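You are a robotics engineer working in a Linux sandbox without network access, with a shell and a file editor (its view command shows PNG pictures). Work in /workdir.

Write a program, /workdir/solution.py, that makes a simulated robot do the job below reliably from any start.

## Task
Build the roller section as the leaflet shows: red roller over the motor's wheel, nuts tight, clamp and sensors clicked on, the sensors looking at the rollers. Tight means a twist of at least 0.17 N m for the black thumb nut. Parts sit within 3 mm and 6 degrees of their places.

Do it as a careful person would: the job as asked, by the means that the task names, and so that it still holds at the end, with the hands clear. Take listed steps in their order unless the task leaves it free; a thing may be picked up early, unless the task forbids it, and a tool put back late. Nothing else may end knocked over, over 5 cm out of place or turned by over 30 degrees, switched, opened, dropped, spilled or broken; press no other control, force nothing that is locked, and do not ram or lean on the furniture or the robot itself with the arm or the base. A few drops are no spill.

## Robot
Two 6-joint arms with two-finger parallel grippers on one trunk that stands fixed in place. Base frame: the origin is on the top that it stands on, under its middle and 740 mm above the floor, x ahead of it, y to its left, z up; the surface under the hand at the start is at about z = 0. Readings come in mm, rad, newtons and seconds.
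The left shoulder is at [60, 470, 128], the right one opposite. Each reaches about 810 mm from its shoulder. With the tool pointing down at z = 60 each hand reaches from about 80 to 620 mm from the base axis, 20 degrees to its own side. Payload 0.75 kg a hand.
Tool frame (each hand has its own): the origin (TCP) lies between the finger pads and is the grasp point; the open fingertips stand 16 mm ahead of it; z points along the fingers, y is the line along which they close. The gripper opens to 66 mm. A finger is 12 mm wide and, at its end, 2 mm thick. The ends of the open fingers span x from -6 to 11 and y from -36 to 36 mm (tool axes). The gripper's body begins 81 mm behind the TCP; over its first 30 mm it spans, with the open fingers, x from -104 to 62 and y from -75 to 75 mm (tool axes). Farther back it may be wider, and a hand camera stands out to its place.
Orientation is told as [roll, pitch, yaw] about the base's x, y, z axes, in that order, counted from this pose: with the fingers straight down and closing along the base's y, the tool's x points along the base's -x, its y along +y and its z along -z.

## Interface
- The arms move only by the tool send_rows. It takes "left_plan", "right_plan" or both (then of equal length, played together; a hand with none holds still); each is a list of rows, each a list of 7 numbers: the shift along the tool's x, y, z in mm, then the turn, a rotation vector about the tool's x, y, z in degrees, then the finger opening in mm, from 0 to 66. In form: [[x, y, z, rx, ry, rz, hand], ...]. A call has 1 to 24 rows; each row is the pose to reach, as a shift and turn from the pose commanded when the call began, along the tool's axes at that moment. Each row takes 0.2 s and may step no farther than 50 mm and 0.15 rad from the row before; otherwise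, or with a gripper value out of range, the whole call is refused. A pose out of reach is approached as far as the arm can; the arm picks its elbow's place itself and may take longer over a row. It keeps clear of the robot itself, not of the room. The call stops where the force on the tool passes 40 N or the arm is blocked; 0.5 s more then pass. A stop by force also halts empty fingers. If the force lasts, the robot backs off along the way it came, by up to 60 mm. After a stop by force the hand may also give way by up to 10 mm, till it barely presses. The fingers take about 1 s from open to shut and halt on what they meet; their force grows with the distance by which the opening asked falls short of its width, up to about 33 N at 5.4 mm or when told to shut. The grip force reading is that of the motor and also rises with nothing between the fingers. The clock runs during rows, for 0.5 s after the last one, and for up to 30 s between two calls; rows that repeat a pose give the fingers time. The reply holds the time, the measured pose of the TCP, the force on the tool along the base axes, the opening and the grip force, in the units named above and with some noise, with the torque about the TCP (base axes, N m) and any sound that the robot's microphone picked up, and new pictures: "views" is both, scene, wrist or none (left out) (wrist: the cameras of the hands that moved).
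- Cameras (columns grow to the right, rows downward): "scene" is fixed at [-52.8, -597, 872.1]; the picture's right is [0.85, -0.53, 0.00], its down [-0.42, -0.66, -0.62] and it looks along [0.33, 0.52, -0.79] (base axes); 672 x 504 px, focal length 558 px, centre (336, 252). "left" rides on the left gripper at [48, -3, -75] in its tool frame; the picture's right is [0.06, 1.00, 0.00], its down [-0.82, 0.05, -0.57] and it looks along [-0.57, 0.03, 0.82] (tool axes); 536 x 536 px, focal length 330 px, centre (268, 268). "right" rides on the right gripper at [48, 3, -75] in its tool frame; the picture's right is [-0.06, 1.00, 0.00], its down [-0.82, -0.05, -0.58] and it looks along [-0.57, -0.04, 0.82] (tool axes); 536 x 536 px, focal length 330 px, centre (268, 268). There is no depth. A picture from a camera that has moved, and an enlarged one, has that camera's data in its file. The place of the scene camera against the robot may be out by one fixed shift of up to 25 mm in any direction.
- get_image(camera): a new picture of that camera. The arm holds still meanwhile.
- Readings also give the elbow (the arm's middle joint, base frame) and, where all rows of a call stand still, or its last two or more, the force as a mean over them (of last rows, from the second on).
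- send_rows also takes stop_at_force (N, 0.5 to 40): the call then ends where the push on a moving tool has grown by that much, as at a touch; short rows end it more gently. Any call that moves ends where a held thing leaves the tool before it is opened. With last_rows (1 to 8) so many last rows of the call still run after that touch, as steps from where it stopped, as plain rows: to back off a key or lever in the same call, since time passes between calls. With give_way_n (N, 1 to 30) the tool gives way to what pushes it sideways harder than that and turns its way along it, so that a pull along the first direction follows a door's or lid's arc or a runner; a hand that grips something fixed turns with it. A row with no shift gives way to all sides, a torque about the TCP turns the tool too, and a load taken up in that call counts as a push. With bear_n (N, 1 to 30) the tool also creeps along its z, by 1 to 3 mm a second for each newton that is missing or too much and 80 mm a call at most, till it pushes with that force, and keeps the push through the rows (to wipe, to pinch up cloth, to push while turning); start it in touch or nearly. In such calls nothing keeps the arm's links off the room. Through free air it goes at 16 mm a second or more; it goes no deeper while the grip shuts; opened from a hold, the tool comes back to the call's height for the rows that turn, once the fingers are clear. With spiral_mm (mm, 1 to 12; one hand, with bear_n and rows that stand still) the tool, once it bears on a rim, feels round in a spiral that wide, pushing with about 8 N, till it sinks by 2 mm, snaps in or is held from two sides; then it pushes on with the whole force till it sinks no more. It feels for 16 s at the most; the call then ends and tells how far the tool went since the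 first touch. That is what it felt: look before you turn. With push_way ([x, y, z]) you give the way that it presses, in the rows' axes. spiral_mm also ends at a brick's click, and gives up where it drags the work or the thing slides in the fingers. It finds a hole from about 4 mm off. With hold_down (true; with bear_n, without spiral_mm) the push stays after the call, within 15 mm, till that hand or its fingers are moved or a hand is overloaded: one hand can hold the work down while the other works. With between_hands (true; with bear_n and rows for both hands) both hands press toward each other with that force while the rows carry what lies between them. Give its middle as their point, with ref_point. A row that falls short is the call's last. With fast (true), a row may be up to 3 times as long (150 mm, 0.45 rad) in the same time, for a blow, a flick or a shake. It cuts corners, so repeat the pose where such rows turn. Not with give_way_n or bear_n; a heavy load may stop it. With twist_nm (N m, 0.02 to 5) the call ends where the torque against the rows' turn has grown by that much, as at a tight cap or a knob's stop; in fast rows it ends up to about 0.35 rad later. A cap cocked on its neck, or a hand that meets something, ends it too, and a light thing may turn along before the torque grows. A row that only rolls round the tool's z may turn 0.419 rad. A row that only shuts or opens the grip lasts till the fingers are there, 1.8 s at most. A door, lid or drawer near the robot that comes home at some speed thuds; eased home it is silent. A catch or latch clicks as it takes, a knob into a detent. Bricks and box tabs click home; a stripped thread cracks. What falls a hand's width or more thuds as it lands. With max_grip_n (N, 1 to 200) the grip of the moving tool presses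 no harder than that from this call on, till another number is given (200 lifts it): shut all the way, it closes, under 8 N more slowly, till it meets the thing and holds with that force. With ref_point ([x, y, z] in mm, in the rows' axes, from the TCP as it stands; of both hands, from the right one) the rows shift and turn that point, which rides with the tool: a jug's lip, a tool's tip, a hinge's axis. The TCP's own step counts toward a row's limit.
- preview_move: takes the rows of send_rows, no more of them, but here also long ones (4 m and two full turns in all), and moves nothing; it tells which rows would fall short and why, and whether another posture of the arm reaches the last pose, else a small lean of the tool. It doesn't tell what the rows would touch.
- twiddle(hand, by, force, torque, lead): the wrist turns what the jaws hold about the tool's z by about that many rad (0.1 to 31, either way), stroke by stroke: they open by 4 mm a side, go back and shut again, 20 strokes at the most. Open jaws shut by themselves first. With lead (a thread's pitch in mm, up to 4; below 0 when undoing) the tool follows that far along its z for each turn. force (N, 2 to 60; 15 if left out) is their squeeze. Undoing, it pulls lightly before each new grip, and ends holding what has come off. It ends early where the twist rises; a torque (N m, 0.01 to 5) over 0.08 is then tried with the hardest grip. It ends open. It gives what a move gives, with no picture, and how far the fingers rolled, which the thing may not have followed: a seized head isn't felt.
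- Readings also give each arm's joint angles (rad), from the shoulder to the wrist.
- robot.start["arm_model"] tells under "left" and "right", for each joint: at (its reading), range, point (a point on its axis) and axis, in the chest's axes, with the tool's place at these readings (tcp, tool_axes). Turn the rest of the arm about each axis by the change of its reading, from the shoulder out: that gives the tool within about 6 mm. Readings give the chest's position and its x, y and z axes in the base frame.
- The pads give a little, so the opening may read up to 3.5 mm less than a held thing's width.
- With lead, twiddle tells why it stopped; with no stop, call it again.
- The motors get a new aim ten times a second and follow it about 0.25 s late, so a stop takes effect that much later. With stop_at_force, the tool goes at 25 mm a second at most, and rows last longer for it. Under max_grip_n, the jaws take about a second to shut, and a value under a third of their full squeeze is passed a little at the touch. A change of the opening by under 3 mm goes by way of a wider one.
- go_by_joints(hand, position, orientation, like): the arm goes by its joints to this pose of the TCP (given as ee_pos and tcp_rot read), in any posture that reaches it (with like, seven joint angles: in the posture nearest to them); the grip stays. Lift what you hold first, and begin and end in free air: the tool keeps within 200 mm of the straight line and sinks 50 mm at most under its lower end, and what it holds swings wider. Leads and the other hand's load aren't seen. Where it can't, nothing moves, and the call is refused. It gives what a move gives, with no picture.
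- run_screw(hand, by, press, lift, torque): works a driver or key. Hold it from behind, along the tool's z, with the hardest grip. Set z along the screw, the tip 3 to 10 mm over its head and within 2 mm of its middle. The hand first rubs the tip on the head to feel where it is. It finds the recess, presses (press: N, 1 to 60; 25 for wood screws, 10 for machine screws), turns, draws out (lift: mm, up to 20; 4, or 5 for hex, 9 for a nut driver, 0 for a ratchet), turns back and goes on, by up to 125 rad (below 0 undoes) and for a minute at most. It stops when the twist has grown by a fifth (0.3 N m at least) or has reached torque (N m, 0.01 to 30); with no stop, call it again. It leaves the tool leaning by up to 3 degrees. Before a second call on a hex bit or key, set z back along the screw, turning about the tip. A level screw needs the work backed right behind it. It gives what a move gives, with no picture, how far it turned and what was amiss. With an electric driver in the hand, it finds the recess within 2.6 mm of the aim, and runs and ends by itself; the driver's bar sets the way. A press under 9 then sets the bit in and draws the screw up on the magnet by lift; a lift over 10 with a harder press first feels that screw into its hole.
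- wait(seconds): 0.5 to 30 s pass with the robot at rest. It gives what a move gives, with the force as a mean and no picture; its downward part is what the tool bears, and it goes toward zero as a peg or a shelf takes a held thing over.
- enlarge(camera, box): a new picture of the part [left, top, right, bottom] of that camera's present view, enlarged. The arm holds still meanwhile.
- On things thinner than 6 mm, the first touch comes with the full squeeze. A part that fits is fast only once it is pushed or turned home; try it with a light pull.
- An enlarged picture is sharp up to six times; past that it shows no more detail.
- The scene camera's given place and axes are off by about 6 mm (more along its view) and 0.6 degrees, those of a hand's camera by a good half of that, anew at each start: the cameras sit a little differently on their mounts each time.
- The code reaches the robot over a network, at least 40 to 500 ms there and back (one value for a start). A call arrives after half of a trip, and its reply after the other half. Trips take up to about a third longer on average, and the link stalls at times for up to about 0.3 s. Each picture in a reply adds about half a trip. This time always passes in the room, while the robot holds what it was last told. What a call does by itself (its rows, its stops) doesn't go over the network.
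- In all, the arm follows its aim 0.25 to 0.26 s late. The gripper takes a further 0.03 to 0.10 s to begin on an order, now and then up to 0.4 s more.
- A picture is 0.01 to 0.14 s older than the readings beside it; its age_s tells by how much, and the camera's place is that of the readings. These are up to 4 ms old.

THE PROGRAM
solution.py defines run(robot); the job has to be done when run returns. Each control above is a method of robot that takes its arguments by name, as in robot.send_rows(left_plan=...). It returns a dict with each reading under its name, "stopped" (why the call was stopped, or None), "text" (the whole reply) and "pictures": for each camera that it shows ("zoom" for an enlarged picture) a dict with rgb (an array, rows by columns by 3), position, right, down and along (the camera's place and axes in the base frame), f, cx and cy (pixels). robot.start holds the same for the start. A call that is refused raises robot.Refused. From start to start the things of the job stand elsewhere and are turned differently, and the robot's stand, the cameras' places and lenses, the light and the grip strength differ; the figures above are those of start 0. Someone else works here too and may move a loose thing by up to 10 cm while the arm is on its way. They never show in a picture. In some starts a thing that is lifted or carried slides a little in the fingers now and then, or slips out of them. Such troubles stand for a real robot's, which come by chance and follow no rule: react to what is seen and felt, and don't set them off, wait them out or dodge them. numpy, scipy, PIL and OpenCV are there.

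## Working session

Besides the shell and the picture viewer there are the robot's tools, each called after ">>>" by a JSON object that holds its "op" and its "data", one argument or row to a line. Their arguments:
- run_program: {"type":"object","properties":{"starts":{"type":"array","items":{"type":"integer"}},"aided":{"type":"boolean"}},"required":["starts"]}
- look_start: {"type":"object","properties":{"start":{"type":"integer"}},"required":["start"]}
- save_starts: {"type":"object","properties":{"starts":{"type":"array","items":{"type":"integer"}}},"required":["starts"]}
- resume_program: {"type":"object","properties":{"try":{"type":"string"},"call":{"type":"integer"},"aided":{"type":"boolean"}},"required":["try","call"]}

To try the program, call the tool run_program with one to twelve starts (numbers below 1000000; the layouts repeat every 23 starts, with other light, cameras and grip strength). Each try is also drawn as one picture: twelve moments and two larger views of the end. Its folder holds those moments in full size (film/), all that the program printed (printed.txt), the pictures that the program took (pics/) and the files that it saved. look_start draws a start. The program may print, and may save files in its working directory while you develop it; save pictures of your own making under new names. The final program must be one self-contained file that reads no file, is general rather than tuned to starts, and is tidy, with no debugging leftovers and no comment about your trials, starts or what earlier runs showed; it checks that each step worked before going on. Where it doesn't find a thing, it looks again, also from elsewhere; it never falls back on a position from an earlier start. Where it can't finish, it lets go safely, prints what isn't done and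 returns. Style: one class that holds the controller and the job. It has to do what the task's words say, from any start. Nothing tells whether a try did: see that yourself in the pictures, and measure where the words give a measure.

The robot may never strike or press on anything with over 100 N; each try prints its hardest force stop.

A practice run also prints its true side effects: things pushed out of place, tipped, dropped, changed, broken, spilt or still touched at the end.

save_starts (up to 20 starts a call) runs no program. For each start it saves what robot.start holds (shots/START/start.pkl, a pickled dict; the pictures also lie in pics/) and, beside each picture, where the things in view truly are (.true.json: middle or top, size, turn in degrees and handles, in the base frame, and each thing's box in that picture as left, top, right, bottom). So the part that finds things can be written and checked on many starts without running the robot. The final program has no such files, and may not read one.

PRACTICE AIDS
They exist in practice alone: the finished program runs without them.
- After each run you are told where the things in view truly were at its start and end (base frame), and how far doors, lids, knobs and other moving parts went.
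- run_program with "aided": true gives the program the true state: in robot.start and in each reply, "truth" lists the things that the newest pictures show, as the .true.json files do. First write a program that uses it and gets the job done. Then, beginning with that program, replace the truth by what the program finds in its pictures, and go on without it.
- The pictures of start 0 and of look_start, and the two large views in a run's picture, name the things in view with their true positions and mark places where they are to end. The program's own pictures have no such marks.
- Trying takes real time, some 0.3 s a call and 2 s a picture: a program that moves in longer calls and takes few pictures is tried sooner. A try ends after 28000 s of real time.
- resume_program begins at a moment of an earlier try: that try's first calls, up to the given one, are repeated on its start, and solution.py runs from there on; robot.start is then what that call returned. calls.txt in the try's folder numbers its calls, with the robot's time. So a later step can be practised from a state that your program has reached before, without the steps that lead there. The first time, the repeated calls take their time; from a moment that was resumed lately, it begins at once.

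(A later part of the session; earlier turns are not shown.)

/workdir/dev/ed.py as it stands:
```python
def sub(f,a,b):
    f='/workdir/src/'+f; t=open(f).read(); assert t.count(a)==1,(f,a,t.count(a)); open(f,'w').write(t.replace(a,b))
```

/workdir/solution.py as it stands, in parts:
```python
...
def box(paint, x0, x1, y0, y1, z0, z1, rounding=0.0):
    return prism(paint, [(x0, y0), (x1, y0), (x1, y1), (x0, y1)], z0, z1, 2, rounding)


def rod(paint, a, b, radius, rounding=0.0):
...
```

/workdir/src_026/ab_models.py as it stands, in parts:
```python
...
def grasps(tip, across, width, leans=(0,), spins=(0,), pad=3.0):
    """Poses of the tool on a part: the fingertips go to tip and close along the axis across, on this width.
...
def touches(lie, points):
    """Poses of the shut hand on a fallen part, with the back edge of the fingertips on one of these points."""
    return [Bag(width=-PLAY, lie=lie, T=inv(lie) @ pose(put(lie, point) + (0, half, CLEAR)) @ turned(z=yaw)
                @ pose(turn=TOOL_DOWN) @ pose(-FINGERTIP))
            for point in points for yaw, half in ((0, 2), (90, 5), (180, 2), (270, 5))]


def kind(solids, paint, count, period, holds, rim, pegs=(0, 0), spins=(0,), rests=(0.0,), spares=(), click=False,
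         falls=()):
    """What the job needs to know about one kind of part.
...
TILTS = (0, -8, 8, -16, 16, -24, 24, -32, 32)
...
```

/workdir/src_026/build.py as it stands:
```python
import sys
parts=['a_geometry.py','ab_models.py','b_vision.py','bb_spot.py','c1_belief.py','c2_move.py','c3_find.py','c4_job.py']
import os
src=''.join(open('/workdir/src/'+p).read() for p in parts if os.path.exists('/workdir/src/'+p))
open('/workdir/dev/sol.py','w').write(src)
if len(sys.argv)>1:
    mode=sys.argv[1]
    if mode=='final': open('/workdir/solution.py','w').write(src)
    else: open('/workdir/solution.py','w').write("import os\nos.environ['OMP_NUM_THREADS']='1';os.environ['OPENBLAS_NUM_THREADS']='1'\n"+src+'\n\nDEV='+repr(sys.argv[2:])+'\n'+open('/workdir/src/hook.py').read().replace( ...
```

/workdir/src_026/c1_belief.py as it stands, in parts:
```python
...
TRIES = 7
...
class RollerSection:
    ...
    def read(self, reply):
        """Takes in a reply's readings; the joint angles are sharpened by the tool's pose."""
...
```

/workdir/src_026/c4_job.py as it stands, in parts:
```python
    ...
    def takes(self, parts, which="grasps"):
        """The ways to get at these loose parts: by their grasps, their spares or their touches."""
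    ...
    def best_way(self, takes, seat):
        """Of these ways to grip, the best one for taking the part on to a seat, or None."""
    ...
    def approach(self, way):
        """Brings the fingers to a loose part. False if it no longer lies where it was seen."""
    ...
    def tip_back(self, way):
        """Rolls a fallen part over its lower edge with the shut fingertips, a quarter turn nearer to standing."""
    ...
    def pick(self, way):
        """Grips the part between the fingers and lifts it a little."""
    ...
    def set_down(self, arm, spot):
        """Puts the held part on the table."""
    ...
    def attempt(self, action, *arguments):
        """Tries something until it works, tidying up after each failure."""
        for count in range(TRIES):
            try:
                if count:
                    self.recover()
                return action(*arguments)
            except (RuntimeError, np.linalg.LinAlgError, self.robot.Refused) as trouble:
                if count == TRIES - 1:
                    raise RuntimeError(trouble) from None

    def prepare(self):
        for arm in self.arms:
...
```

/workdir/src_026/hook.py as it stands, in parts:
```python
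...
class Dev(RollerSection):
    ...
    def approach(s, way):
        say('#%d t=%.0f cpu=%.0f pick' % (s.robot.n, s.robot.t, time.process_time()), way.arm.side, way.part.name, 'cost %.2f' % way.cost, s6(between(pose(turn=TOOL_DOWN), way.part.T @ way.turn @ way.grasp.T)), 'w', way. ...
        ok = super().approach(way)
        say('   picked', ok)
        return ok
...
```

```bash
cd /workdir; for f in a_geometry.py ab_models.py b_vision.py bb_spot.py c1_belief.py c2_move.py c3_find.py c4_job.py; do diff -U1 src_024/$f src/$f; done | cut -c1-170
```

```text
--- src_024/ab_models.py	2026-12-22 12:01:38.777572593 +0000
+++ src/ab_models.py	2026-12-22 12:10:49.399047084 +0000
@@ -96,3 +96,11 @@
 
-def kind(solids, paint, count, period, holds, rim, pegs=(0, 0), spins=(0,), rests=(0.0,), spares=(), click=False):
+def touches(lie, points):
+    """Poses of the shut hand on a fallen part, with the back edge of the fingertips on one of these points."""
+    return [Bag(width=-PLAY, lie=lie, T=inv(lie) @ pose(put(lie, point) + (0, half, CLEAR)) @ turned(z=yaw)
+                @ pose(turn=TOOL_DOWN) @ pose(-FINGERTIP))
+            for point in points for yaw, half in ((0, 2), (90, 5), (180, 2), (270, 5))]
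+
+
+def kind(solids, paint, count, period, holds, rim, pegs=(0, 0), spins=(0,), rests=(0.0,), spares=(), click=False,
+         falls=()):
     """What the job needs to know about one kind of part.
@@ -102,7 +110,11 @@
     rests: the heights at which it may lie; spares: grasps for when the usual holds are awkward.
-    The open fingers may come down off centre by one of the asides.
+    falls: how it may lie after a fall, turned about z and then tipped about x, and the points by which a fingertip
+    that draws along y tips it back. The open fingers may come down off centre by one of the asides.
     """
-    turns = [turned(y=spin, z=yaw) for yaw in range(0, 360, period) for spin in spins]
-    return Bag(model=shape(solids), paint=PAINT[paint], count=count, period=period, grasps=holds, turns=turns, rim=rim,
-               pegs=np.outer((-1, 1), np.r_[pegs, 0.0]), rests=rests, spares=spares, click=click,
+    model, turns = shape(solids), [turned(y=spin, z=yaw) for yaw in range(0, 360, period) for spin in spins]
+    lies = [turned(x=tip) @ turned(z=yaw) for yaw, tip, *_ in falls]
+    lies = [raised(T, -put(T, model.corners)[:, 2].min()) for T in lies]
+    return Bag(model=model, paint=PAINT[paint], count=count, period=period, grasps=holds, turns=turns, rim=rim,
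+               pegs=np.outer((-1, 1), np.r_[pegs, 0.0]), rests=rests, spares=spares, click=click, lies=lies,
+               touches=[touch for lie, fall in zip(lies, falls) for touch in touches(lie, fall[2:])],
                asides=(0, 4.5, -4.5) + (9.5, -9.5) * (len(spins) > 1))
@@ -111,3 +123,4 @@
 def frame_kind(paint):
-    return kind(frame_solids(paint), paint, 1, 180, grasps((0, 0, 40), "y", 8, TILTS), 17, (160, 0))
+    return kind(frame_solids(paint), paint, 1, 180, grasps((0, 0, 40), "y", 8, TILTS), 17, (160, 0),
+                falls=[(0, 98.3, (160, 12, 5), (-160, 12, 5))])
 
@@ -120,2 +133,4 @@
 FINGERTIP = np.array([3.0, 0.0, 16.0])
+WIDE, PLAY = 66.0, 12.0  # the widest opening of the fingers, and that to spare around a part
+CLEAR, BITE = 3.0, 2.5  # how far a fingertip waits above a fallen part, and how far it then leans into it
 TILTS = (0, -8, 8, -16, 16, -24, 24, -32, 32)
@@ -128,4 +143,6 @@
     "green frame": frame_kind("green"),
-    "rail": kind(rail_solids(), "purple", 2, 180, grasps((0, 0, 3), "y", 12, TILTS), 8.7, (76, 0)),
-    "stop": kind(stop_solids(), "yellow", 2, 180, grasps((0, 0, 5), "x", 14, TILTS), 8.7, (0, 35)),
+    "rail": kind(rail_solids(), "purple", 2, 180, grasps((0, 0, 3), "y", 12, TILTS), 8.7, (76, 0),
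+                 falls=[(0, 90, (0, 6, 4.5))]),
+    "stop": kind(stop_solids(), "yellow", 2, 180, grasps((0, 0, 5), "x", 14, TILTS), 8.7, (0, 35),
+                 falls=[(90, 90, (7, 0, 6))]),
     "red roller": roller_kind("red", 1),
@@ -133,8 +150,13 @@
                   grasps((0, 0, 18), "y", 44, TILTS) + grasps((0, 0, 20), "x", 16, TILTS), 7.5, (0, 18),
-                  spares=grasps((0, 16, 18), "x", 16, TILTS), click=True),
-    "sensor": kind(sensor_solids(), "white", 2, 360, grasps((0, 0, 10), "x", 26, TILTS[:5]), 10, (8, 0), click=True),
+                  spares=grasps((0, 16, 18), "x", 16, TILTS), click=True,
+                  falls=[(0, 90, (0, 22, 14)), (90, 90, (8, 18, 9), (8, -18, 9)), (90, 180, (-2, 18, 0), (-2, -18, 0))]),
+    "sensor": kind(sensor_solids(), "white", 2, 360, grasps((0, 0, 10), "x", 26, TILTS[:5]), 10, (8, 0), click=True,
+                   falls=[(0, 75, (0, 9, 8)), (90, 90, (13, 2, 8)), (180, 90, (0, -9, 8)), (270, 90, (-13, 2, 8)),
+                          (180, 180, (0, 3, 0))]),
     "motor": kind(motor_solids(), "gear", 1, 360, grasps((11, 0, 9), "y", 24), 5, (40, 0),
-                  spares=[grasp for grasp in grasps((13, 0, 9), "y", 24, TILTS) if grasp.T[0, 2] < -0.1]),
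+                  spares=[grasp for grasp in grasps((13, 0, 9), "y", 24, TILTS) if grasp.T[0, 2] < -0.1],
+                  falls=[(0, 92, (-15, 21.5, 13)), (180, 70, (-10, -11.9, 10))]),
     "steel roller": roller_kind("steel", 5),
-    "nut": kind(nut_solids(), "black", 4, 30, grasps((0, 0, 8), "y", 24, pad=0.5), 11.5),
+    "nut": kind(nut_solids(), "black", 4, 30, grasps((0, 0, 8), "y", 24, pad=0.5), 11.5,
+                spares=grasps((0, 0, 7), "y", 24, TILTS[3:7]), falls=[(0, 90, (0, 12, 9)), (0, 180, (0, -7.5, 4))]),
 }
@@ -154,5 +176,5 @@
 SIDE_WALL = 585.0
-ROOM = [box("mat", 733, 900, -900, 900, 0, 900), box("mat", 660, 900, -900, 900, 250, 900),
+ROOM = [box("mat", 733, 900, -900, 900, 0, 900), box("mat", 673, 900, -900, 160, 135, 900),
         box("mat", -200, 900, SIDE_WALL, 900, 0, 900), prism("mat", [(505, 0), (645, 270), (700, 0)], -215, 215, 1)]
-STANDS = [rod("mat", (0, 0, 0), (0, 0, 900), 55)]
+STANDS = [rod("mat", (0, 0, 0), (0, 0, top), radius) for top, radius in ((45, 48), (900, 30))]
 STANDS += [rod("mat", (60, y, 0), (60, y, top), radius) for y in (-470, 470) for top, radius in ((50, 105), (150, 65))]
--- src_024/bb_spot.py	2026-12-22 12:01:38.777559963 +0000
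+++ src/bb_spot.py	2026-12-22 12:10:49.393784074 +0000
@@ -83,3 +83,3 @@
 
-def spot(picture, camera, alike, scene, kind):
+def spot(picture, camera, alike, scene, kind, fallen=False):
     """Rough poses of the things of this kind in a picture, the likeliest first; scene is what is known already."""
@@ -91,2 +91,4 @@
     yaw_step = min(15.0, 60 * extent[0] / extent[2] + 1)
+    rests = [(flat(0, 0, rest), kind.period) for rest in kind.rests]
+    rests += [(turned(z=yaw) @ lie, 180) for lie in kind.lies if fallen for yaw in (0, 180)]
     found = []
@@ -97,7 +99,7 @@
             continue
-        for rest in kind.rests:
-            lies = [flat(0, 0, rest, yaw) for yaw in np.arange(0, kind.period, yaw_step)]
+        for rest, period in rests:
+            lies = [turned(z=yaw) @ rest for yaw in np.arange(0, period, yaw_step)]
             score, T, near = match_outline(picture, camera, alike, free, kind, pixel, lies)
             if score > -0.1:
-                lies = [flat(0, 0, rest, yaw_of(T) + k * yaw_step / 2) for k in (-2, -1, 0, 1, 2)]
+                lies = [turned(z=k * yaw_step / 2) @ T for k in (-2, -1, 0, 1, 2)]
                 found.append(match_outline(picture, camera, alike, free, kind, near, lies)[:2])
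@@ -107,3 +109,3 @@
 def on_table(at):
-    return 40 < at[0] < 720 and abs(at[1]) < 640
+    return -20 < at[0] < 720 and abs(at[1]) < 640
 
--- src_024/c1_belief.py	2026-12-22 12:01:38.777635233 +0000
+++ src/c1_belief.py	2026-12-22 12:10:49.392867804 +0000
@@ -9,3 +9,3 @@
 GRIP = spread(0.3, (1.0, 1.0, 0.5))  # how a part may settle in the fingers as it is lifted
-WIDE, PLAY, GAP = 66.0, 12.0, 3.5  # the widest opening, that to spare around a part, the height of the last look
+GAP = 3.5  # the height over a seat's rim from which the last look is taken
 STROKE, TIGHT = np.radians(92), 0.23  # how far a nut is turned at a time, and the twist (N m) that it has to take
--- src_024/c3_find.py	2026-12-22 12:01:38.777617063 +0000
+++ src/c3_find.py	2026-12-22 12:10:49.394095744 +0000
@@ -39,5 +39,5 @@
         """Takes a part to lie loose at about this pose. One that has gone astray may lie on something, and askew."""
-        along = np.hypot(4 + 6 * part.astray, np.ptp(part.kind.model.corners, axis=0)[:2] / 20)
-        up, turn = (4, (5, 5, 12)) if part.astray else (0.3 + np.ptp(part.kind.rests) / 3, (0.2, 0.2, 5))
-        self.restart(part, None, T, spread((*along, up), turn))
+        doubt = ((10, 10, 4), (5, 5, 12)) if part.astray else ((4, 4, 0.3 + np.ptp(part.kind.rests) / 3), (0.2, 0.2, 5))
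+        along = np.ptp(part.kind.model.corners, axis=0) * (0.05, 0.05, 0)
+        self.restart(part, None, T, level_spread(T, *doubt) + spread(along, 0))
         part.known = True
@@ -79,3 +79,5 @@
         margin = found.support * (found.count > 8) - (0.52 if found.count > 50 and found.T[2, 3] < NEAR else 0.62)
-        return margin, seen if part.astray else flat(*seen[:2, 3], T[2, 3], yaw_of(seen))
+        if part.astray:
+            return margin * np.exp(-abs(seen[2, 3] - T[2, 3]) / 6), seen
+        return margin, flat(*seen[:2, 3], T[2, 3], yaw_of(seen))
 
@@ -87,3 +89,4 @@
             if missing:
-                guesses = spot(picture, self.where(arm.camera), alike(sense), self.scene(arm), KINDS[name])
+                guesses = spot(picture, self.where(arm.camera), alike(sense), self.scene(arm), KINDS[name],
+                               missing[-1].astray)
                 guesses += self.hunches(missing[-1]) if sense is likeness else []
@@ -131,3 +134,10 @@
         if not self.loose(name):
+            for part in self.missing([name]):
+                part.astray = True
             raise RuntimeError(f"no {name} is found")
+        for part in self.loose(name):
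+            if part.astray and part.kind.lies:  # a close look tells on which side it lies
+                part.known = False
+                self.search([name], [(*part.T[:2, 3], yaw) for yaw in (0, 60)], 170)
+                part.known = True
 
--- src_024/c4_job.py	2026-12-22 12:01:38.777660613 +0000
+++ src/c4_job.py	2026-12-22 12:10:49.398407704 +0000
@@ -34,4 +34,4 @@
 
-    def takes(self, parts, spare=False):
-        """The ways to grip these loose parts, with their usual grasps or with their spare ones."""
+    def takes(self, parts, which="grasps"):
+        """The ways to get at these loose parts: by their grasps, their spares or their touches."""
         found = []
@@ -39,5 +39,5 @@
             kind, obstacles, efforts = part.kind, self.obstacles(part.T[:3, 3], part), {}
-            for arm, grasp, turn in itertools.product(self.arms, kind.spares if spare else kind.grasps, kind.turns):
+            for arm, grasp, turn in itertools.product(self.arms, getattr(kind, which), kind.turns):
                 T = part.T @ turn @ grasp.T
-                if abs((turn @ grasp.T)[2, 1]) > 0.01:
+                if which != "touches" and abs((turn @ grasp.T)[2, 1]) > 0.01:
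                     continue
@@ -45,6 +45,7 @@
                 if key not in efforts:
-                    efforts[key] = self.effort(arm, T, kind, grasp.width, obstacles, kind.asides)
+                    efforts[key] = self.effort(arm, T, kind, grasp.width, obstacles, kind.asides if grasp.width > 0 else (0,))
                 cost, aside = efforts[key]
                 if cost < np.inf:
-                    found.append(Bag(cost=cost + spare, arm=arm, part=part, turn=turn, grasp=grasp, aside=aside))
+                    found.append(Bag(cost=cost + (which == "spares"), which=which, arm=arm, part=part, turn=turn,
+                                     grasp=grasp, aside=aside, spot=None))
         return found
@@ -62,3 +63,3 @@
             if take.cost + efforts[key] < (best.cost if best else np.inf):
-                best = Bag(**vars(take) | dict(cost=take.cost + efforts[key], spot=None))
+                best = Bag(**vars(take) | dict(cost=take.cost + efforts[key]))
         return best
@@ -91,6 +92,8 @@
         if all(take.cost > 3.5 for take in takes):
-            takes += self.takes(parts, spare=True)
-        ways = [way for way in [self.best_way(takes, seat)] if way]
+            takes += self.takes(parts, "spares")
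+        upright = [take for take in takes if take.which == "grasps" or take.part.name != "nut"]
+        ways = [way for way in [self.best_way(upright, seat)] if way]
         if takes and (not ways or ways[0].cost > 8):
             ways += self.relays(takes, seat)
+        ways = ways or self.takes(parts, "touches")
         if not ways:
@@ -102,4 +105,4 @@
     # ------------------------------------------------------------ handling parts
-    def pick(self, way):
-        """Grips a loose part and lifts it a little. False if it no longer lies where it was seen."""
+    def approach(self, way):
+        """Brings the fingers to a loose part. False if it no longer lies where it was seen."""
         arm, part, grasp = way.arm, way.part, way.grasp
@@ -126,3 +129,21 @@
         self.servo(arm, goal(0), tolerance=0.7)
-        arm.held, arm.grasp = part, grasp
+        return True
+
+    def tip_back(self, way):
+        """Rolls a fallen part over its lower edge with the shut fingertips, a quarter turn nearer to standing."""
+        arm, part, lie = way.arm, way.part, way.grasp.lie
+        corners = put(lie, part.kind.model.corners)
+        edge = self.where(part) @ inv(lie) @ pose((0, corners[corners[:, 2] < 1.5, 1].max(), 0))
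+        tool = self.where(part) @ way.grasp.T
+        tip = put(tool, FINGERTIP)
+        rolled = lambda angle: edge @ turned(x=-angle) @ inv(edge)
+        arc = [pose(put(rolled(angle), tip) - tip - UP * (CLEAR + BITE)) @ tool for angle in np.linspace(0, 78, 7)]
+        self.move(arm, *arc, pose(12 * edge[:3, 1] + 8 * UP) @ arc[-1], pace=3, free=False)
+        part.T, part.known = rolled(90) @ part.T, False
+        self.move(arm, raised(self.where(arm.tool), 40), pace=10)
+
+    def pick(self, way):
+        """Grips the part between the fingers and lifts it a little."""
+        arm, part = way.arm, way.part
+        arm.held, arm.grasp = part, way.grasp
         if not (part.astray or self.over_plate(part.T)):
@@ -141,3 +162,2 @@
             self.move(arm, T, pace=10)
-        return True
 
@@ -327,9 +347,14 @@
         """Gets a part of this kind into a hand that can take it to the seat, if need be by way of the table."""
-        for _ in range(8):
+        for _ in range(10):
             self.seek(name)
             way = self.choose([part for part in self.loose(name) if self.over_plate(part.T)] or self.loose(name), seat)
-            if self.pick(way):
-                if way.spot is None:
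-                    return way.arm
-                self.set_down(way.arm, way.spot)
+            if not self.approach(way):
+                continue
+            if way.which == "touches":
+                self.tip_back(way)
+                continue
+            self.pick(way)
+            if way.spot is None:
+                return way.arm
+            self.set_down(way.arm, way.spot)
         raise RuntimeError(f"the {name} can't be picked up")
```

```bash
cd /workdir; sed -n 1,60p src/a_geometry.py; cat dev/plan_test.py; cat dev/ed.py; df -h /workdir | tail -1; du -sh runs; head -5 runs/026_start6/calls.txt; nproc; free -g
```

```text
"""Builds the roller section with two arms, guided by the hand cameras.

Every part is a small set of convex solids. Parts are found by colour and located by fitting their
edges. One Kalman filter ties the parts, the plate, the camera mounts and the arms' joint errors
together, and the arms are servoed through their joint friction to the poses that it gives.
Lengths are in mm.
"""
import contextlib
import functools
import itertools
import re
from types import SimpleNamespace as Bag

import cv2
import numpy as np
from scipy.linalg import block_diag
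from scipy.spatial import ConvexHull
from scipy.spatial.transform import Rotation

cv2.setNumThreads(1)

UP = np.array([0.0, 0.0, 1.0])
TOOL_DOWN = np.diag([-1.0, 1.0, -1.0])


# ---------------------------------------------------------------------------------------- poses
def pose(at=(0, 0, 0), turn=None):
    """A 4x4 pose from a position and a rotation matrix."""
    T = np.eye(4)
    T[:3, 3] = at
    if turn is not None:
        T[:3, :3] = turn
    return T


def rot(vector):
    return cv2.Rodrigues(np.array(vector, float))[0]


def turned(x=0.0, y=0.0, z=0.0):
    """A pure turn: degrees about x, then y, then z."""
    return pose(turn=Rotation.from_euler("xyz", (x, y, z), degrees=True).as_matrix())


def flat(x, y, z=0.0, yaw=0.0):
    return pose((x, y, z), rot(UP * np.radians(yaw)))


def raised(T, height):
    return pose(UP * height) @ T


def inv(T):
    return pose(-T[:3, :3].T @ T[:3, 3], T[:3, :3].T)


def put(T, points):
    return np.asarray(points, float) @ T[:3, :3].T + T[:3, 3]


from tools import *
from multiprocessing import Pool
class R: pass
only=[a for a in sys.argv[1:] if not a.isdigit()]
def one(s):
    r=R(); r.start=start(s); job=RollerSection(r); out=[]
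    job.plate.known=True; job.middle=-10 if s%23 in (8,17,22) else 40; job.plate.T=flat(304,-10 if s%23 in (8,17,22) else 40,16,-90)
    for n,T in truth(s):
        p=[p for p in job.parts if p.name==n and not p.known][0]; job.lay(p,T)
    for name,seat,car in STEPS:
        if not job.loose(name): out.append('%d %s not in truth'%(s,name)); continue
        t0=time.time(); S=job.plate.T@seat
        if only and not any(o in name for o in only):
            p=job.loose(name)[0]; p.parent=job.plate; p.T=seat; continue
        try: w=job.choose(job.loose(name),S)
        except RuntimeError as e:
            out.append('%d !!! %s %s'%(s,e,[p.T[:2,3] for p in job.loose(name)])); p=job.loose(name)[0]; p.parent=job.plate; p.T=seat; continue
        T=w.part.T@w.turn@w.grasp.T; U=(S if w.spot is None else w.spot)@w.grasp.T; q=job.reaches(w.arm,T)
        out.append('%d %s %s cost %.1f w %d at %s tilt %.0f aside %.0f foot %.0f wall %.0f q %s place tilt %.0f %s %.1fs'%(s,name,w.arm.side[0],w.cost,w.grasp.width,w.part.T[:2,3].round(),np.degrees(np.arccos(-T[2,2]-1e-9)),w.aside,job.foot_gap(w.arm,q,w.grasp.width+PLAY),job.wall_gap(w.arm,q),q[[1,2,5]],np.degrees(np.arccos(-U[2,2]-1e-9)),'' if w.spot is None else 'RELAY %s %d'%(w.spot[:2,3],yaw_of(w.spot)),time.time()-t0))
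        w.part.parent=job.plate; w.part.T=seat
    return out
if __name__=='__main__':
    with Pool(2) as p:
        for out in p.imap(one,[int(a) for a in sys.argv[1:] if a.isdigit()]): print('\n'.join(out),flush=True)
def sub(f,a,b):
    f='/workdir/src/'+f; t=open(f).read(); assert t.count(a)==1,(f,a,t.count(a)); open(f,'w').write(t.replace(a,b))
/dev/vda        252G  7.7G   74G  10% /
6.1G	runs
1 0.9 s go_by_joints
2 1.8 s go_by_joints
3 5.4 s send_rows
4 7.9 s send_rows
5 8.8 s send_rows
2
               total        used        free      shared  buff/cache   available
Mem:               3           0           3           0           0           3
Swap:              0           0           0
```

```bash
cd /workdir; cp src_024/{bb_spot.py,c3_find.py,ab_models.py,c1_belief.py} src/; cat > /tmp/e.py <<'EOF'
from ed import sub
sub('ab_models.py','box("mat", 660, 900, -900, 900, 250, 900)','box("mat", 673, 900, -900, 160, 135, 900)')
sub('ab_models.py','STANDS = [rod("mat", (0, 0, 0), (0, 0, 900), 55)]','STANDS = [rod("mat", (0, 0, 0), (0, 0, top), radius) for top, radius in ((45, 48), (900, 30))]')
sub('ab_models.py','''pad=0.5), 11.5),''','''pad=0.5), 11.5,
                spares=grasps((0, 0, 7), "y", 24, TILTS[3:7])),''')
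sub('bb_spot.py','return 40 < at[0] < 720','return -20 < at[0] < 720')
sub('c4_job.py','''    def takes(self, parts, which="grasps"):
        """The ways to get at these loose parts: by their grasps, their spares or their touches."""''','''    def takes(self, parts, spare=False):
        """The ways to grip these loose parts, with their usual grasps or with their spare ones."""''')
sub('c4_job.py','getattr(kind, which), kind.turns)','kind.spares if spare else kind.grasps, kind.turns)')
sub('c4_job.py','if which != "touches" and abs(','if abs(')
sub('c4_job.py','kind.asides if grasp.width > 0 else (0,))','kind.asides)')
sub('c4_job.py','''Bag(cost=cost + (which == "spares"), which=which, arm=arm, part=part, turn=turn,
                                     grasp=grasp, aside=aside, spot=None))''','''Bag(cost=cost + spare, spare=spare, arm=arm, part=part, turn=turn, grasp=grasp,
                                     aside=aside, spot=None))''')
sub('c4_job.py','self.takes(parts, "spares")','self.takes(parts, spare=True)')
sub('c4_job.py','''        upright = [take for take in takes if take.which == "grasps" or take.part.name != "nut"]
        ways = [way for way in [self.best_way(upright, seat)] if way]''','''        direct = [take for take in takes if not (take.spare and take.part.name == "nut")]  # a nut is turned upright
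        ways = [way for way in [self.best_way(direct, seat)] if way]''')
sub('c4_job.py','''        ways = ways or self.takes(parts, "touches")
''','')
t=open('/workdir/src/c4_job.py').read()
a=t.index('    def tip_back'); b=t.index('    def pick(')
open('/workdir/src/c4_job.py','w').write(t[:a]+t[b:])
sub('c4_job.py','''            if not self.approach(way):
                continue
            if way.which == "touches":
                self.tip_back(way)
                continue
            self.pick(way)
            if way.spot is None:
                return way.arm
            self.set_down(way.arm, way.spot)
''','''            if self.approach(way):
                self.pick(way)
                if way.spot is None:
                    return way.arm
                self.set_down(way.arm, way.spot)
''')
sub('c4_job.py','for _ in range(10):\n            self.seek','for _ in range(8):\n            self.seek')
sub('c4_job.py','''                if count == TRIES - 1:
                    raise RuntimeError(trouble) from None
''','''                if count == TRIES - 1:
                    raise RuntimeError(trouble) from None
                print(f"Trying again, as {trouble}.")
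''')
sub('hook.py',", way.which)",", way.spare)")
EOF
PYTHONPATH=/workdir/dev python /tmp/e.py; cd src; python build.py final; cd ..; awk 'length>120{print FILENAME": "FNR}' solution.py; wc solution.py; cd dev; time timeout 280 python plan_test.py 1 8 15 18 20 22 > /tmp/plan.txt; grep -c . /tmp/plan.txt; grep "!!!\|stop\|RELAY" /tmp/plan.txt
```

```text
 1760 11900 90898 solution.py
120
1 motor r cost 5.9 w 24 at [ 144. -252.] tilt 0 aside 0 foot 84 wall 1110 q [-0.16  2.5   0.12] place tilt 0 RELAY [165.   0.] -90 0.5s
1 stop r cost 6.4 w 14 at [ 614. -299.] tilt 24 aside 0 foot 393 wall 1009 q [ 0.62  1.42 -2.91] place tilt 24  0.1s
1 stop l cost 3.5 w 14 at [616. 410.] tilt 8 aside 0 foot 412 wall 146 q [ 0.74  1.14 -0.04] place tilt 8  0.1s
8 motor r cost 6.0 w 24 at [ 132. -275.] tilt 0 aside 0 foot 46 wall 1080 q [-0.24  2.58 -0.84] place tilt 0 RELAY [165.   0.] -90 0.6s
8 clamp r cost 7.1 w 16 at [ 197. -447.] tilt 16 aside 0 foot 15 wall 1019 q [-0.26  2.59  0.21] place tilt 16 RELAY [165.   0.] -59 2.9s
8 stop r cost 7.1 w 14 at [ 625. -335.] tilt 32 aside 0 foot 391 wall 973 q [ 0.57  1.57 -2.87] place tilt 32  0.1s
8 stop l cost 2.3 w 14 at [536. 401.] tilt 0 aside 0 foot 335 wall 98 q [0.57 1.44 0.4 ] place tilt 0  0.2s
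15 motor r cost 6.1 w 24 at [ 192. -278.] tilt 0 aside 0 foot 79 wall 1105 q [-0.16  2.5  -0.31] place tilt 0 RELAY [165.   0.] -90 0.5s
15 stop r cost 5.7 w 14 at [ 614. -296.] tilt 16 aside 0 foot 402 wall 1004 q [ 0.7   1.24 -2.93] place tilt 16  0.2s
15 stop l cost 3.4 w 14 at [616. 447.] tilt 8 aside 0 foot 413 wall 134 q [0.73 1.15 0.03] place tilt 8  0.1s
18 motor r cost 6.1 w 24 at [ 258. -272.] tilt 0 aside 0 foot 106 wall 1068 q [-0.01  2.33 -1.05] place tilt 0 RELAY [165.   0.] -90 0.5s
18 stop r cost 3.7 w 14 at [ 561. -346.] tilt 8 aside 0 foot 365 wall 1025 q [ 0.59  1.41 -0.02] place tilt 8  0.2s
18 stop l cost 4.0 w 14 at [621. 444.] tilt 8 aside 0 foot 408 wall 138 q [0.76 1.1  0.42] place tilt 8  0.1s
20 motor r cost 6.2 w 24 at [ 211. -281.] tilt 0 aside 0 foot 71 wall 1092 q [-0.12  2.46 -1.19] place tilt 0 RELAY [165.   0.] -90 0.5s
20 stop r cost 5.2 w 14 at [ 589. -383.] tilt 24 aside 0 foot 368 wall 1042 q [ 0.5   1.62 -0.05] place tilt 24  0.2s
20 stop l cost 2.5 w 14 at [574. 357.] tilt 0 aside 0 foot 383 wall 168 q [0.73 1.16 0.21] place tilt 0  0.1s
22 motor r cost 5.9 w 24 at [ 210. -343.] tilt 0 aside 0 foot 38 wall 1068 q [-0.28  2.62 -0.31] place tilt 0 RELAY [165.   0.] -90 0.5s
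22 stop r cost 2.3 w 14 at [ 521. -427.] tilt 0 aside 0 foot 313 wall 1002 q [0.52 1.54 0.58] place tilt 0  0.2s
22 stop l cost 3.3 w 14 at [606. 333.] tilt 8 aside 0 foot 414 wall 125 q [0.75 1.11 0.02] place tilt 8  0.1s
real	0m15.875s
user	0m28.022s
sys	0m0.115s
```

```bash
cd /workdir; diff <(cat src_024/{a_geometry.py,ab_models.py,b_vision.py,bb_spot.py,c1_belief.py,c2_move.py,c3_find.py,c4_job.py}) solution.py | cut -c1-150; grep -n "stop" /workdir/runs/024_start89/dev.txt | grep -i "pick\|force\|!!" | cut -c1-260
```

```text
396c396,397
<     "nut": kind(nut_solids(), "black", 4, 30, grasps((0, 0, 8), "y", 24, pad=0.5), 11.5),
---
>     "nut": kind(nut_solids(), "black", 4, 30, grasps((0, 0, 8), "y", 24, pad=0.5), 11.5,
>                 spares=grasps((0, 0, 7), "y", 24, TILTS[3:7])),
412c413
< ROOM = [box("mat", 733, 900, -900, 900, 0, 900), box("mat", 660, 900, -900, 900, 250, 900),
---
> ROOM = [box("mat", 733, 900, -900, 900, 0, 900), box("mat", 673, 900, -900, 160, 135, 900),
414c415
< STANDS = [rod("mat", (0, 0, 0), (0, 0, 900), 55)]
---
> STANDS = [rod("mat", (0, 0, 0), (0, 0, top), radius) for top, radius in ((45, 48), (900, 30))]
753c754
<     return 40 < at[0] < 720 and abs(at[1]) < 640
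---
>     return -20 < at[0] < 720 and abs(at[1]) < 640
1377c1378,1379
<                     found.append(Bag(cost=cost + spare, arm=arm, part=part, turn=turn, grasp=grasp, aside=aside))
---
>                     found.append(Bag(cost=cost + spare, spare=spare, arm=arm, part=part, turn=turn, grasp=grasp,
>                                      aside=aside, spot=None))
1391c1393
<                 best = Bag(**vars(take) | dict(cost=take.cost + efforts[key], spot=None))
---
>                 best = Bag(**vars(take) | dict(cost=take.cost + efforts[key]))
1421c1423,1424
<         ways = [way for way in [self.best_way(takes, seat)] if way]
---
>         direct = [take for take in takes if not (take.spare and take.part.name == "nut")]  # a nut is turned upright
>         ways = [way for way in [self.best_way(direct, seat)] if way]
1431,1432c1434,1435
<     def pick(self, way):
<         """Grips a loose part and lifts it a little. False if it no longer lies where it was seen."""
---
>     def approach(self, way):
>         """Brings the fingers to a loose part. False if it no longer lies where it was seen."""
1455c1458,1463
<         arm.held, arm.grasp = part, grasp
---
>         return True
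> 
>     def pick(self, way):
>         """Grips the part between the fingers and lifts it a little."""
>         arm, part = way.arm, way.part
>         arm.held, arm.grasp = part, way.grasp
1470d1477
<         return True
1659c1666,1667
<             if self.pick(way):
---
>             if self.approach(way):
>                 self.pick(way)
1720a1729
>                 print(f"Trying again, as {trouble}.")
1183:#1392 t=2229 cpu=180 pick right stop cost 4.01 [588.43 -384.74 21.00 | 0.00 0.00 10.77] w 14 at [ 585.48 -385.3    -0.  ] aside 0 
1184:   #1394 send_rows: stopped in row 9 (right hand): the force on the tool passed its limit at 40 N (the readings are from after the stop); the commanded pose is now the measured one stopped in row 9 (right hand): the force on the tool passed its limit at 4
1185:  !! fetch: the right arm didn't get there: stopped in row 9 (right hand): the force on the tool passed its limit at 40 N (the readings are from after the stop); the commanded pose is now the measured one
1186:  !!! mount RuntimeError the right arm didn't get there: stopped in row 9 (right hand): the force on the tool passed its limit at 40 N (the readings are from after the stop); the commanded pose is now the measured one
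1191:#1396 t=2241 cpu=181 pick right stop cost 5.38 [581.78 -386.01 22.87 | 2.26 -23.93 10.61] w 14 at [ 585.48 -385.3    -0.  ] aside 0 
1237:#1424 t=2290 cpu=187 pick left stop cost 4.02 [580.24 352.13 21.00 | 0.00 0.00 -0.99] w 14 at [577.24 352.18  -0.  ] aside 0 
```

```bash
cd /workdir/runs; grep -H "pick right stop" 02[0-4]_start*/dev.txt | awk -F'[/:]' '{split($1,a,"start"); print a[2]%23, $1, $3}' | sort -n | cut -c1-190 | awk '$1==1||$1==8||$1==15||$1==18||$1==20||$1==22'; cd ../dev; (time timeout 280 python plan_test.py 0 2 3 4 5 6 7 9 10 11 12 13 14 16 17 19 21 > /tmp/plan2.txt) 2>&1 | grep real; grep "!!!\|stop r" /tmp/plan2.txt; cat /tmp/plan.txt /tmp/plan2.txt | awk '{for(i=1;i<=NF;i++) if($i=="cost" && $(i+1)>7) print}'
```

```text
1 024_start70 #1584 t=2880 cpu=176 pick right stop cost 5.48 [607.33 -299.19 20.93 | 23.82 1.86 -169.46] w 14 at [ 614.54 -298.05   -0.  ] aside 0 
8 020_start31 #1321 t=2602 cpu=268 pick right stop cost 3.79 [628.77 -334.42 22.64 | 0.95 -15.98 7.33] w 14 at [ 630.28 -334.26    0.05] 
8 020_start31 #1330 t=2627 cpu=270 pick right stop cost 3.77 [628.37 -335.72 22.71 | 0.97 -16.09 7.41] w 14 at [ 629.93 -335.54    0.13] 
8 020_start31 #1337 t=2642 cpu=271 pick right stop cost 3.77 [628.19 -335.88 22.73 | 0.97 -16.13 7.39] w 14 at [ 629.77 -335.71    0.15] 
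8 020_start31 #1344 t=2657 cpu=273 pick right stop cost 3.77 [628.32 -335.78 22.71 | 0.97 -16.18 7.34] w 14 at [ 629.91 -335.61    0.13] 
8 020_start31 #1351 t=2672 cpu=274 pick right stop cost 3.77 [628.31 -335.82 22.74 | 0.98 -16.25 7.41] w 14 at [ 629.94 -335.64    0.16] 
8 021_start54 #1321 t=2385 cpu=156 pick right stop cost 5.61 [625.25 -334.71 22.81 | 2.06 -31.96 7.18] w 14 at [ 631.14 -333.95   -0.  ] aside 0 
8 022_start77 #1284 t=2284 cpu=186 pick right stop cost 6.86 [620.09 -335.52 19.63 | 47.63 3.11 -166.09] w 14 at [ 631.02 -334.09   -0.  ] aside 0 
15 021_start61 #1196 t=2020 cpu=140 pick right stop cost 5.10 [605.55 -305.26 22.87 | 1.60 -23.96 7.53] w 14 at [ 609.29 -304.76   -0.  ] aside 0 
15 022_start84 #1392 t=2198 cpu=156 pick right stop cost 5.25 [603.51 -303.97 20.93 | 23.99 1.62 -170.68] w 14 at [ 610.74 -302.99   -0.  ] aside 0 
18 021_start64 #2090 t=4480 cpu=550 pick right stop cost 3.46 [560.02 -353.93 22.87 | 3.03 -23.87 14.23] w 14 at [ 563.66 -352.99   -0.  ] aside 0 
18 021_start64 #2113 t=4527 cpu=555 pick right stop cost 4.13 [559.69 -355.69 22.83 | 3.02 -23.87 14.22] w 14 at [ 563.33 -354.75   -0.04] aside 0 
18 021_start64 #2136 t=4576 cpu=559 pick right stop cost 5.58 [565.76 -354.68 20.95 | 0.00 0.00 14.44] w 14 at [ 562.86 -355.42   -0.05] aside 0 
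18 021_start64 #2157 t=4620 cpu=563 pick right stop cost 5.63 [565.70 -353.24 20.96 | 0.00 0.00 14.60] w 14 at [ 562.8  -353.99   -0.04] aside 0 
18 021_start64 #2200 t=4719 cpu=571 pick right stop cost 7.23 [558.12 -355.11 22.94 | 4.04 -31.83 14.10] w 14 at [ 563.87 -353.63    0.13] aside 0 
20 020_start43 #1797 t=3820 cpu=520 pick right stop cost 2.16 [589.66 -385.21 21.06 | -0.00 -0.07 10.53] w 14 at [ 586.73 -385.75    0.06] 
20 020_start43 #1803 t=3836 cpu=521 pick right stop cost 2.14 [588.72 -384.96 20.94 | -0.00 -0.03 10.52] w 14 at [ 585.78 -385.51   -0.06] 
20 020_start43 #1808 t=3844 cpu=522 pick right stop cost 2.14 [588.60 -384.78 20.89 | -0.00 0.00 10.57] w 14 at [ 585.66 -385.33   -0.11] 
20 020_start43 #1813 t=3854 cpu=523 pick right stop cost 2.13 [588.63 -384.93 20.87 | -0.00 -0.00 10.54] w 14 at [ 585.68 -385.48   -0.13] 
20 020_start43 #1818 t=3863 cpu=524 pick right stop cost 2.14 [588.76 -384.91 20.84 | 0.00 -0.00 10.61] w 14 at [ 585.81 -385.46   -0.16] 
20 021_start66 #1441 t=2644 cpu=190 pick right stop cost 3.20 [586.51 -386.06 21.96 | 0.72 -7.98 10.35] w 14 at [ 585.78 -386.2     0.  ] aside 0 
20 021_start66 #1461 t=2690 cpu=194 pick right stop cost 2.06 [165.00 33.49 21.00 | 0.00 0.00 90.18] w 14 at [165.01  30.49   0.  ] aside 0 
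20 024_start89 #1392 t=2229 cpu=180 pick right stop cost 4.01 [588.43 -384.74 21.00 | 0.00 0.00 10.77] w 14 at [ 585.48 -385.3    -0.  ] aside 0 
20 024_start89 #1396 t=2241 cpu=181 pick right stop cost 5.38 [581.78 -386.01 22.87 | 2.26 -23.93 10.61] w 14 at [ 585.48 -385.3    -0.  ] aside 0 
22 020_start45 #1391 t=2350 cpu=222 pick right stop cost 1.95 [530.11 -424.26 21.49 | 0.11 -0.13 -27.19] w 14 at [ 527.5  -422.86    0.48] 
22 021_start68 #1412 t=3027 cpu=236 pick right stop cost 2.23 [530.97 -424.02 21.00 | 0.00 0.00 -27.28] w 14 at [ 528.3  -422.64   -0.  ] aside 0 
22 024_start91 #1365 t=2278 cpu=178 pick right stop cost 2.09 [529.82 -425.78 21.02 | 0.07 0.01 -27.33] w 14 at [ 527.15 -424.38    0.02] aside 0 
real	0m43.518s
0 stop r cost 2.3 w 14 at [ 503. -376.] tilt 0 aside 0 foot 308 wall 1036 q [0.49 1.59 0.29] place tilt 0  0.3s
2 stop r cost 2.3 w 14 at [ 420. -426.] tilt 0 aside 0 foot 229 wall 1056 q [0.24 1.99 0.08] place tilt 0  0.2s
3 stop r cost 2.4 w 14 at [ 521. -343.] tilt 0 aside 0 foot 319 wall 1023 q [0.56 1.46 0.75] place tilt 0  0.3s
4 stop r cost 4.6 w 14 at [ 593. -294.] tilt 8 aside 0 foot 384 wall 996 q [ 0.74  1.14 -2.59] place tilt 8  0.2s
5 stop r cost 2.3 w 14 at [ 466. -407.] tilt 0 aside 0 foot 271 wall 1049 q [0.37 1.79 0.2 ] place tilt 0  0.3s
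6 stop r cost 5.1 w 14 at [ 613. -352.] tilt 16 aside 0 foot 382 wall 1008 q [ 0.72  1.2  -2.15] place tilt 16  0.2s
7 stop r cost 2.3 w 14 at [ 460. -414.] tilt 0 aside 0 foot 250 wall 1050 q [ 0.35  1.82 -0.56] place tilt 0  0.3s
9 stop r cost 3.7 w 14 at [ 558. -265.] tilt 8 aside 0 foot 387 wall 995 q [0.66 1.28 0.03] place tilt 8  0.2s
10 stop r cost 3.6 w 14 at [ 558. -275.] tilt 0 aside 0 foot 363 wall 990 q [ 0.74  1.13 -2.19] place tilt 0  0.3s
11 stop r cost 2.5 w 14 at [ 540. -375.] tilt 0 aside 0 foot 347 wall 1032 q [ 0.6   1.39 -0.08] place tilt 0  0.2s
12 stop r cost 4.4 w 14 at [ 583. -294.] tilt 0 aside 0 foot 386 wall 996 q [ 0.8   1.01 -2.8 ] place tilt 0  0.3s
13 stop r cost 2.3 w 14 at [ 495. -424.] tilt 0 aside 0 foot 285 wall 1051 q [ 0.44  1.66 -0.52] place tilt 0  0.3s
14 stop r cost 2.3 w 14 at [ 470. -435.] tilt 0 aside 0 foot 263 wall 1055 q [ 0.37  1.79 -0.4 ] place tilt 0  0.3s
16 stop r cost 2.3 w 14 at [ 493. -396.] tilt 0 aside 0 foot 287 wall 1044 q [0.45 1.66 0.58] place tilt 0  0.3s
17 stop r cost 3.5 w 14 at [ 558. -328.] tilt 0 aside 0 foot 347 wall 963 q [ 0.68  1.25 -2.32] place tilt 0  0.3s
19 stop r cost 2.3 w 14 at [ 495. -340.] tilt 0 aside 0 foot 305 wall 1025 q [0.49 1.58 0.32] place tilt 0  0.3s
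21 stop r cost 2.3 w 14 at [ 486. -361.] tilt 0 aside 0 foot 301 wall 1033 q [0.45 1.65 0.07] place tilt 0  0.3s
8 clamp r cost 7.1 w 16 at [ 197. -447.] tilt 16 aside 0 foot 15 wall 1019 q [-0.26  2.59  0.21] place tilt 16 RELAY [165.   0.] -59 2.9s
8 stop r cost 7.1 w 14 at [ 625. -335.] tilt 32 aside 0 foot 391 wall 973 q [ 0.57  1.57 -2.87] place tilt 32  0.1s
13 clamp r cost 7.1 w 44 at [ 189. -391.] tilt 32 aside 0 foot 5 wall 1082 q [-0.07  2.51 -0.4 ] place tilt 32  0.2s
17 clamp r cost 7.8 w 44 at [ 174. -387.] tilt 24 aside 0 foot 2 wall 1057 q [-0.17  2.56 -0.37] place tilt 24  0.2s
17 steel roller l cost 7.6 w 22 at [179. 382.] tilt 28 aside 0 foot 5 wall 69 q [-0.1   2.56  0.43] place tilt 29  0.4s
```

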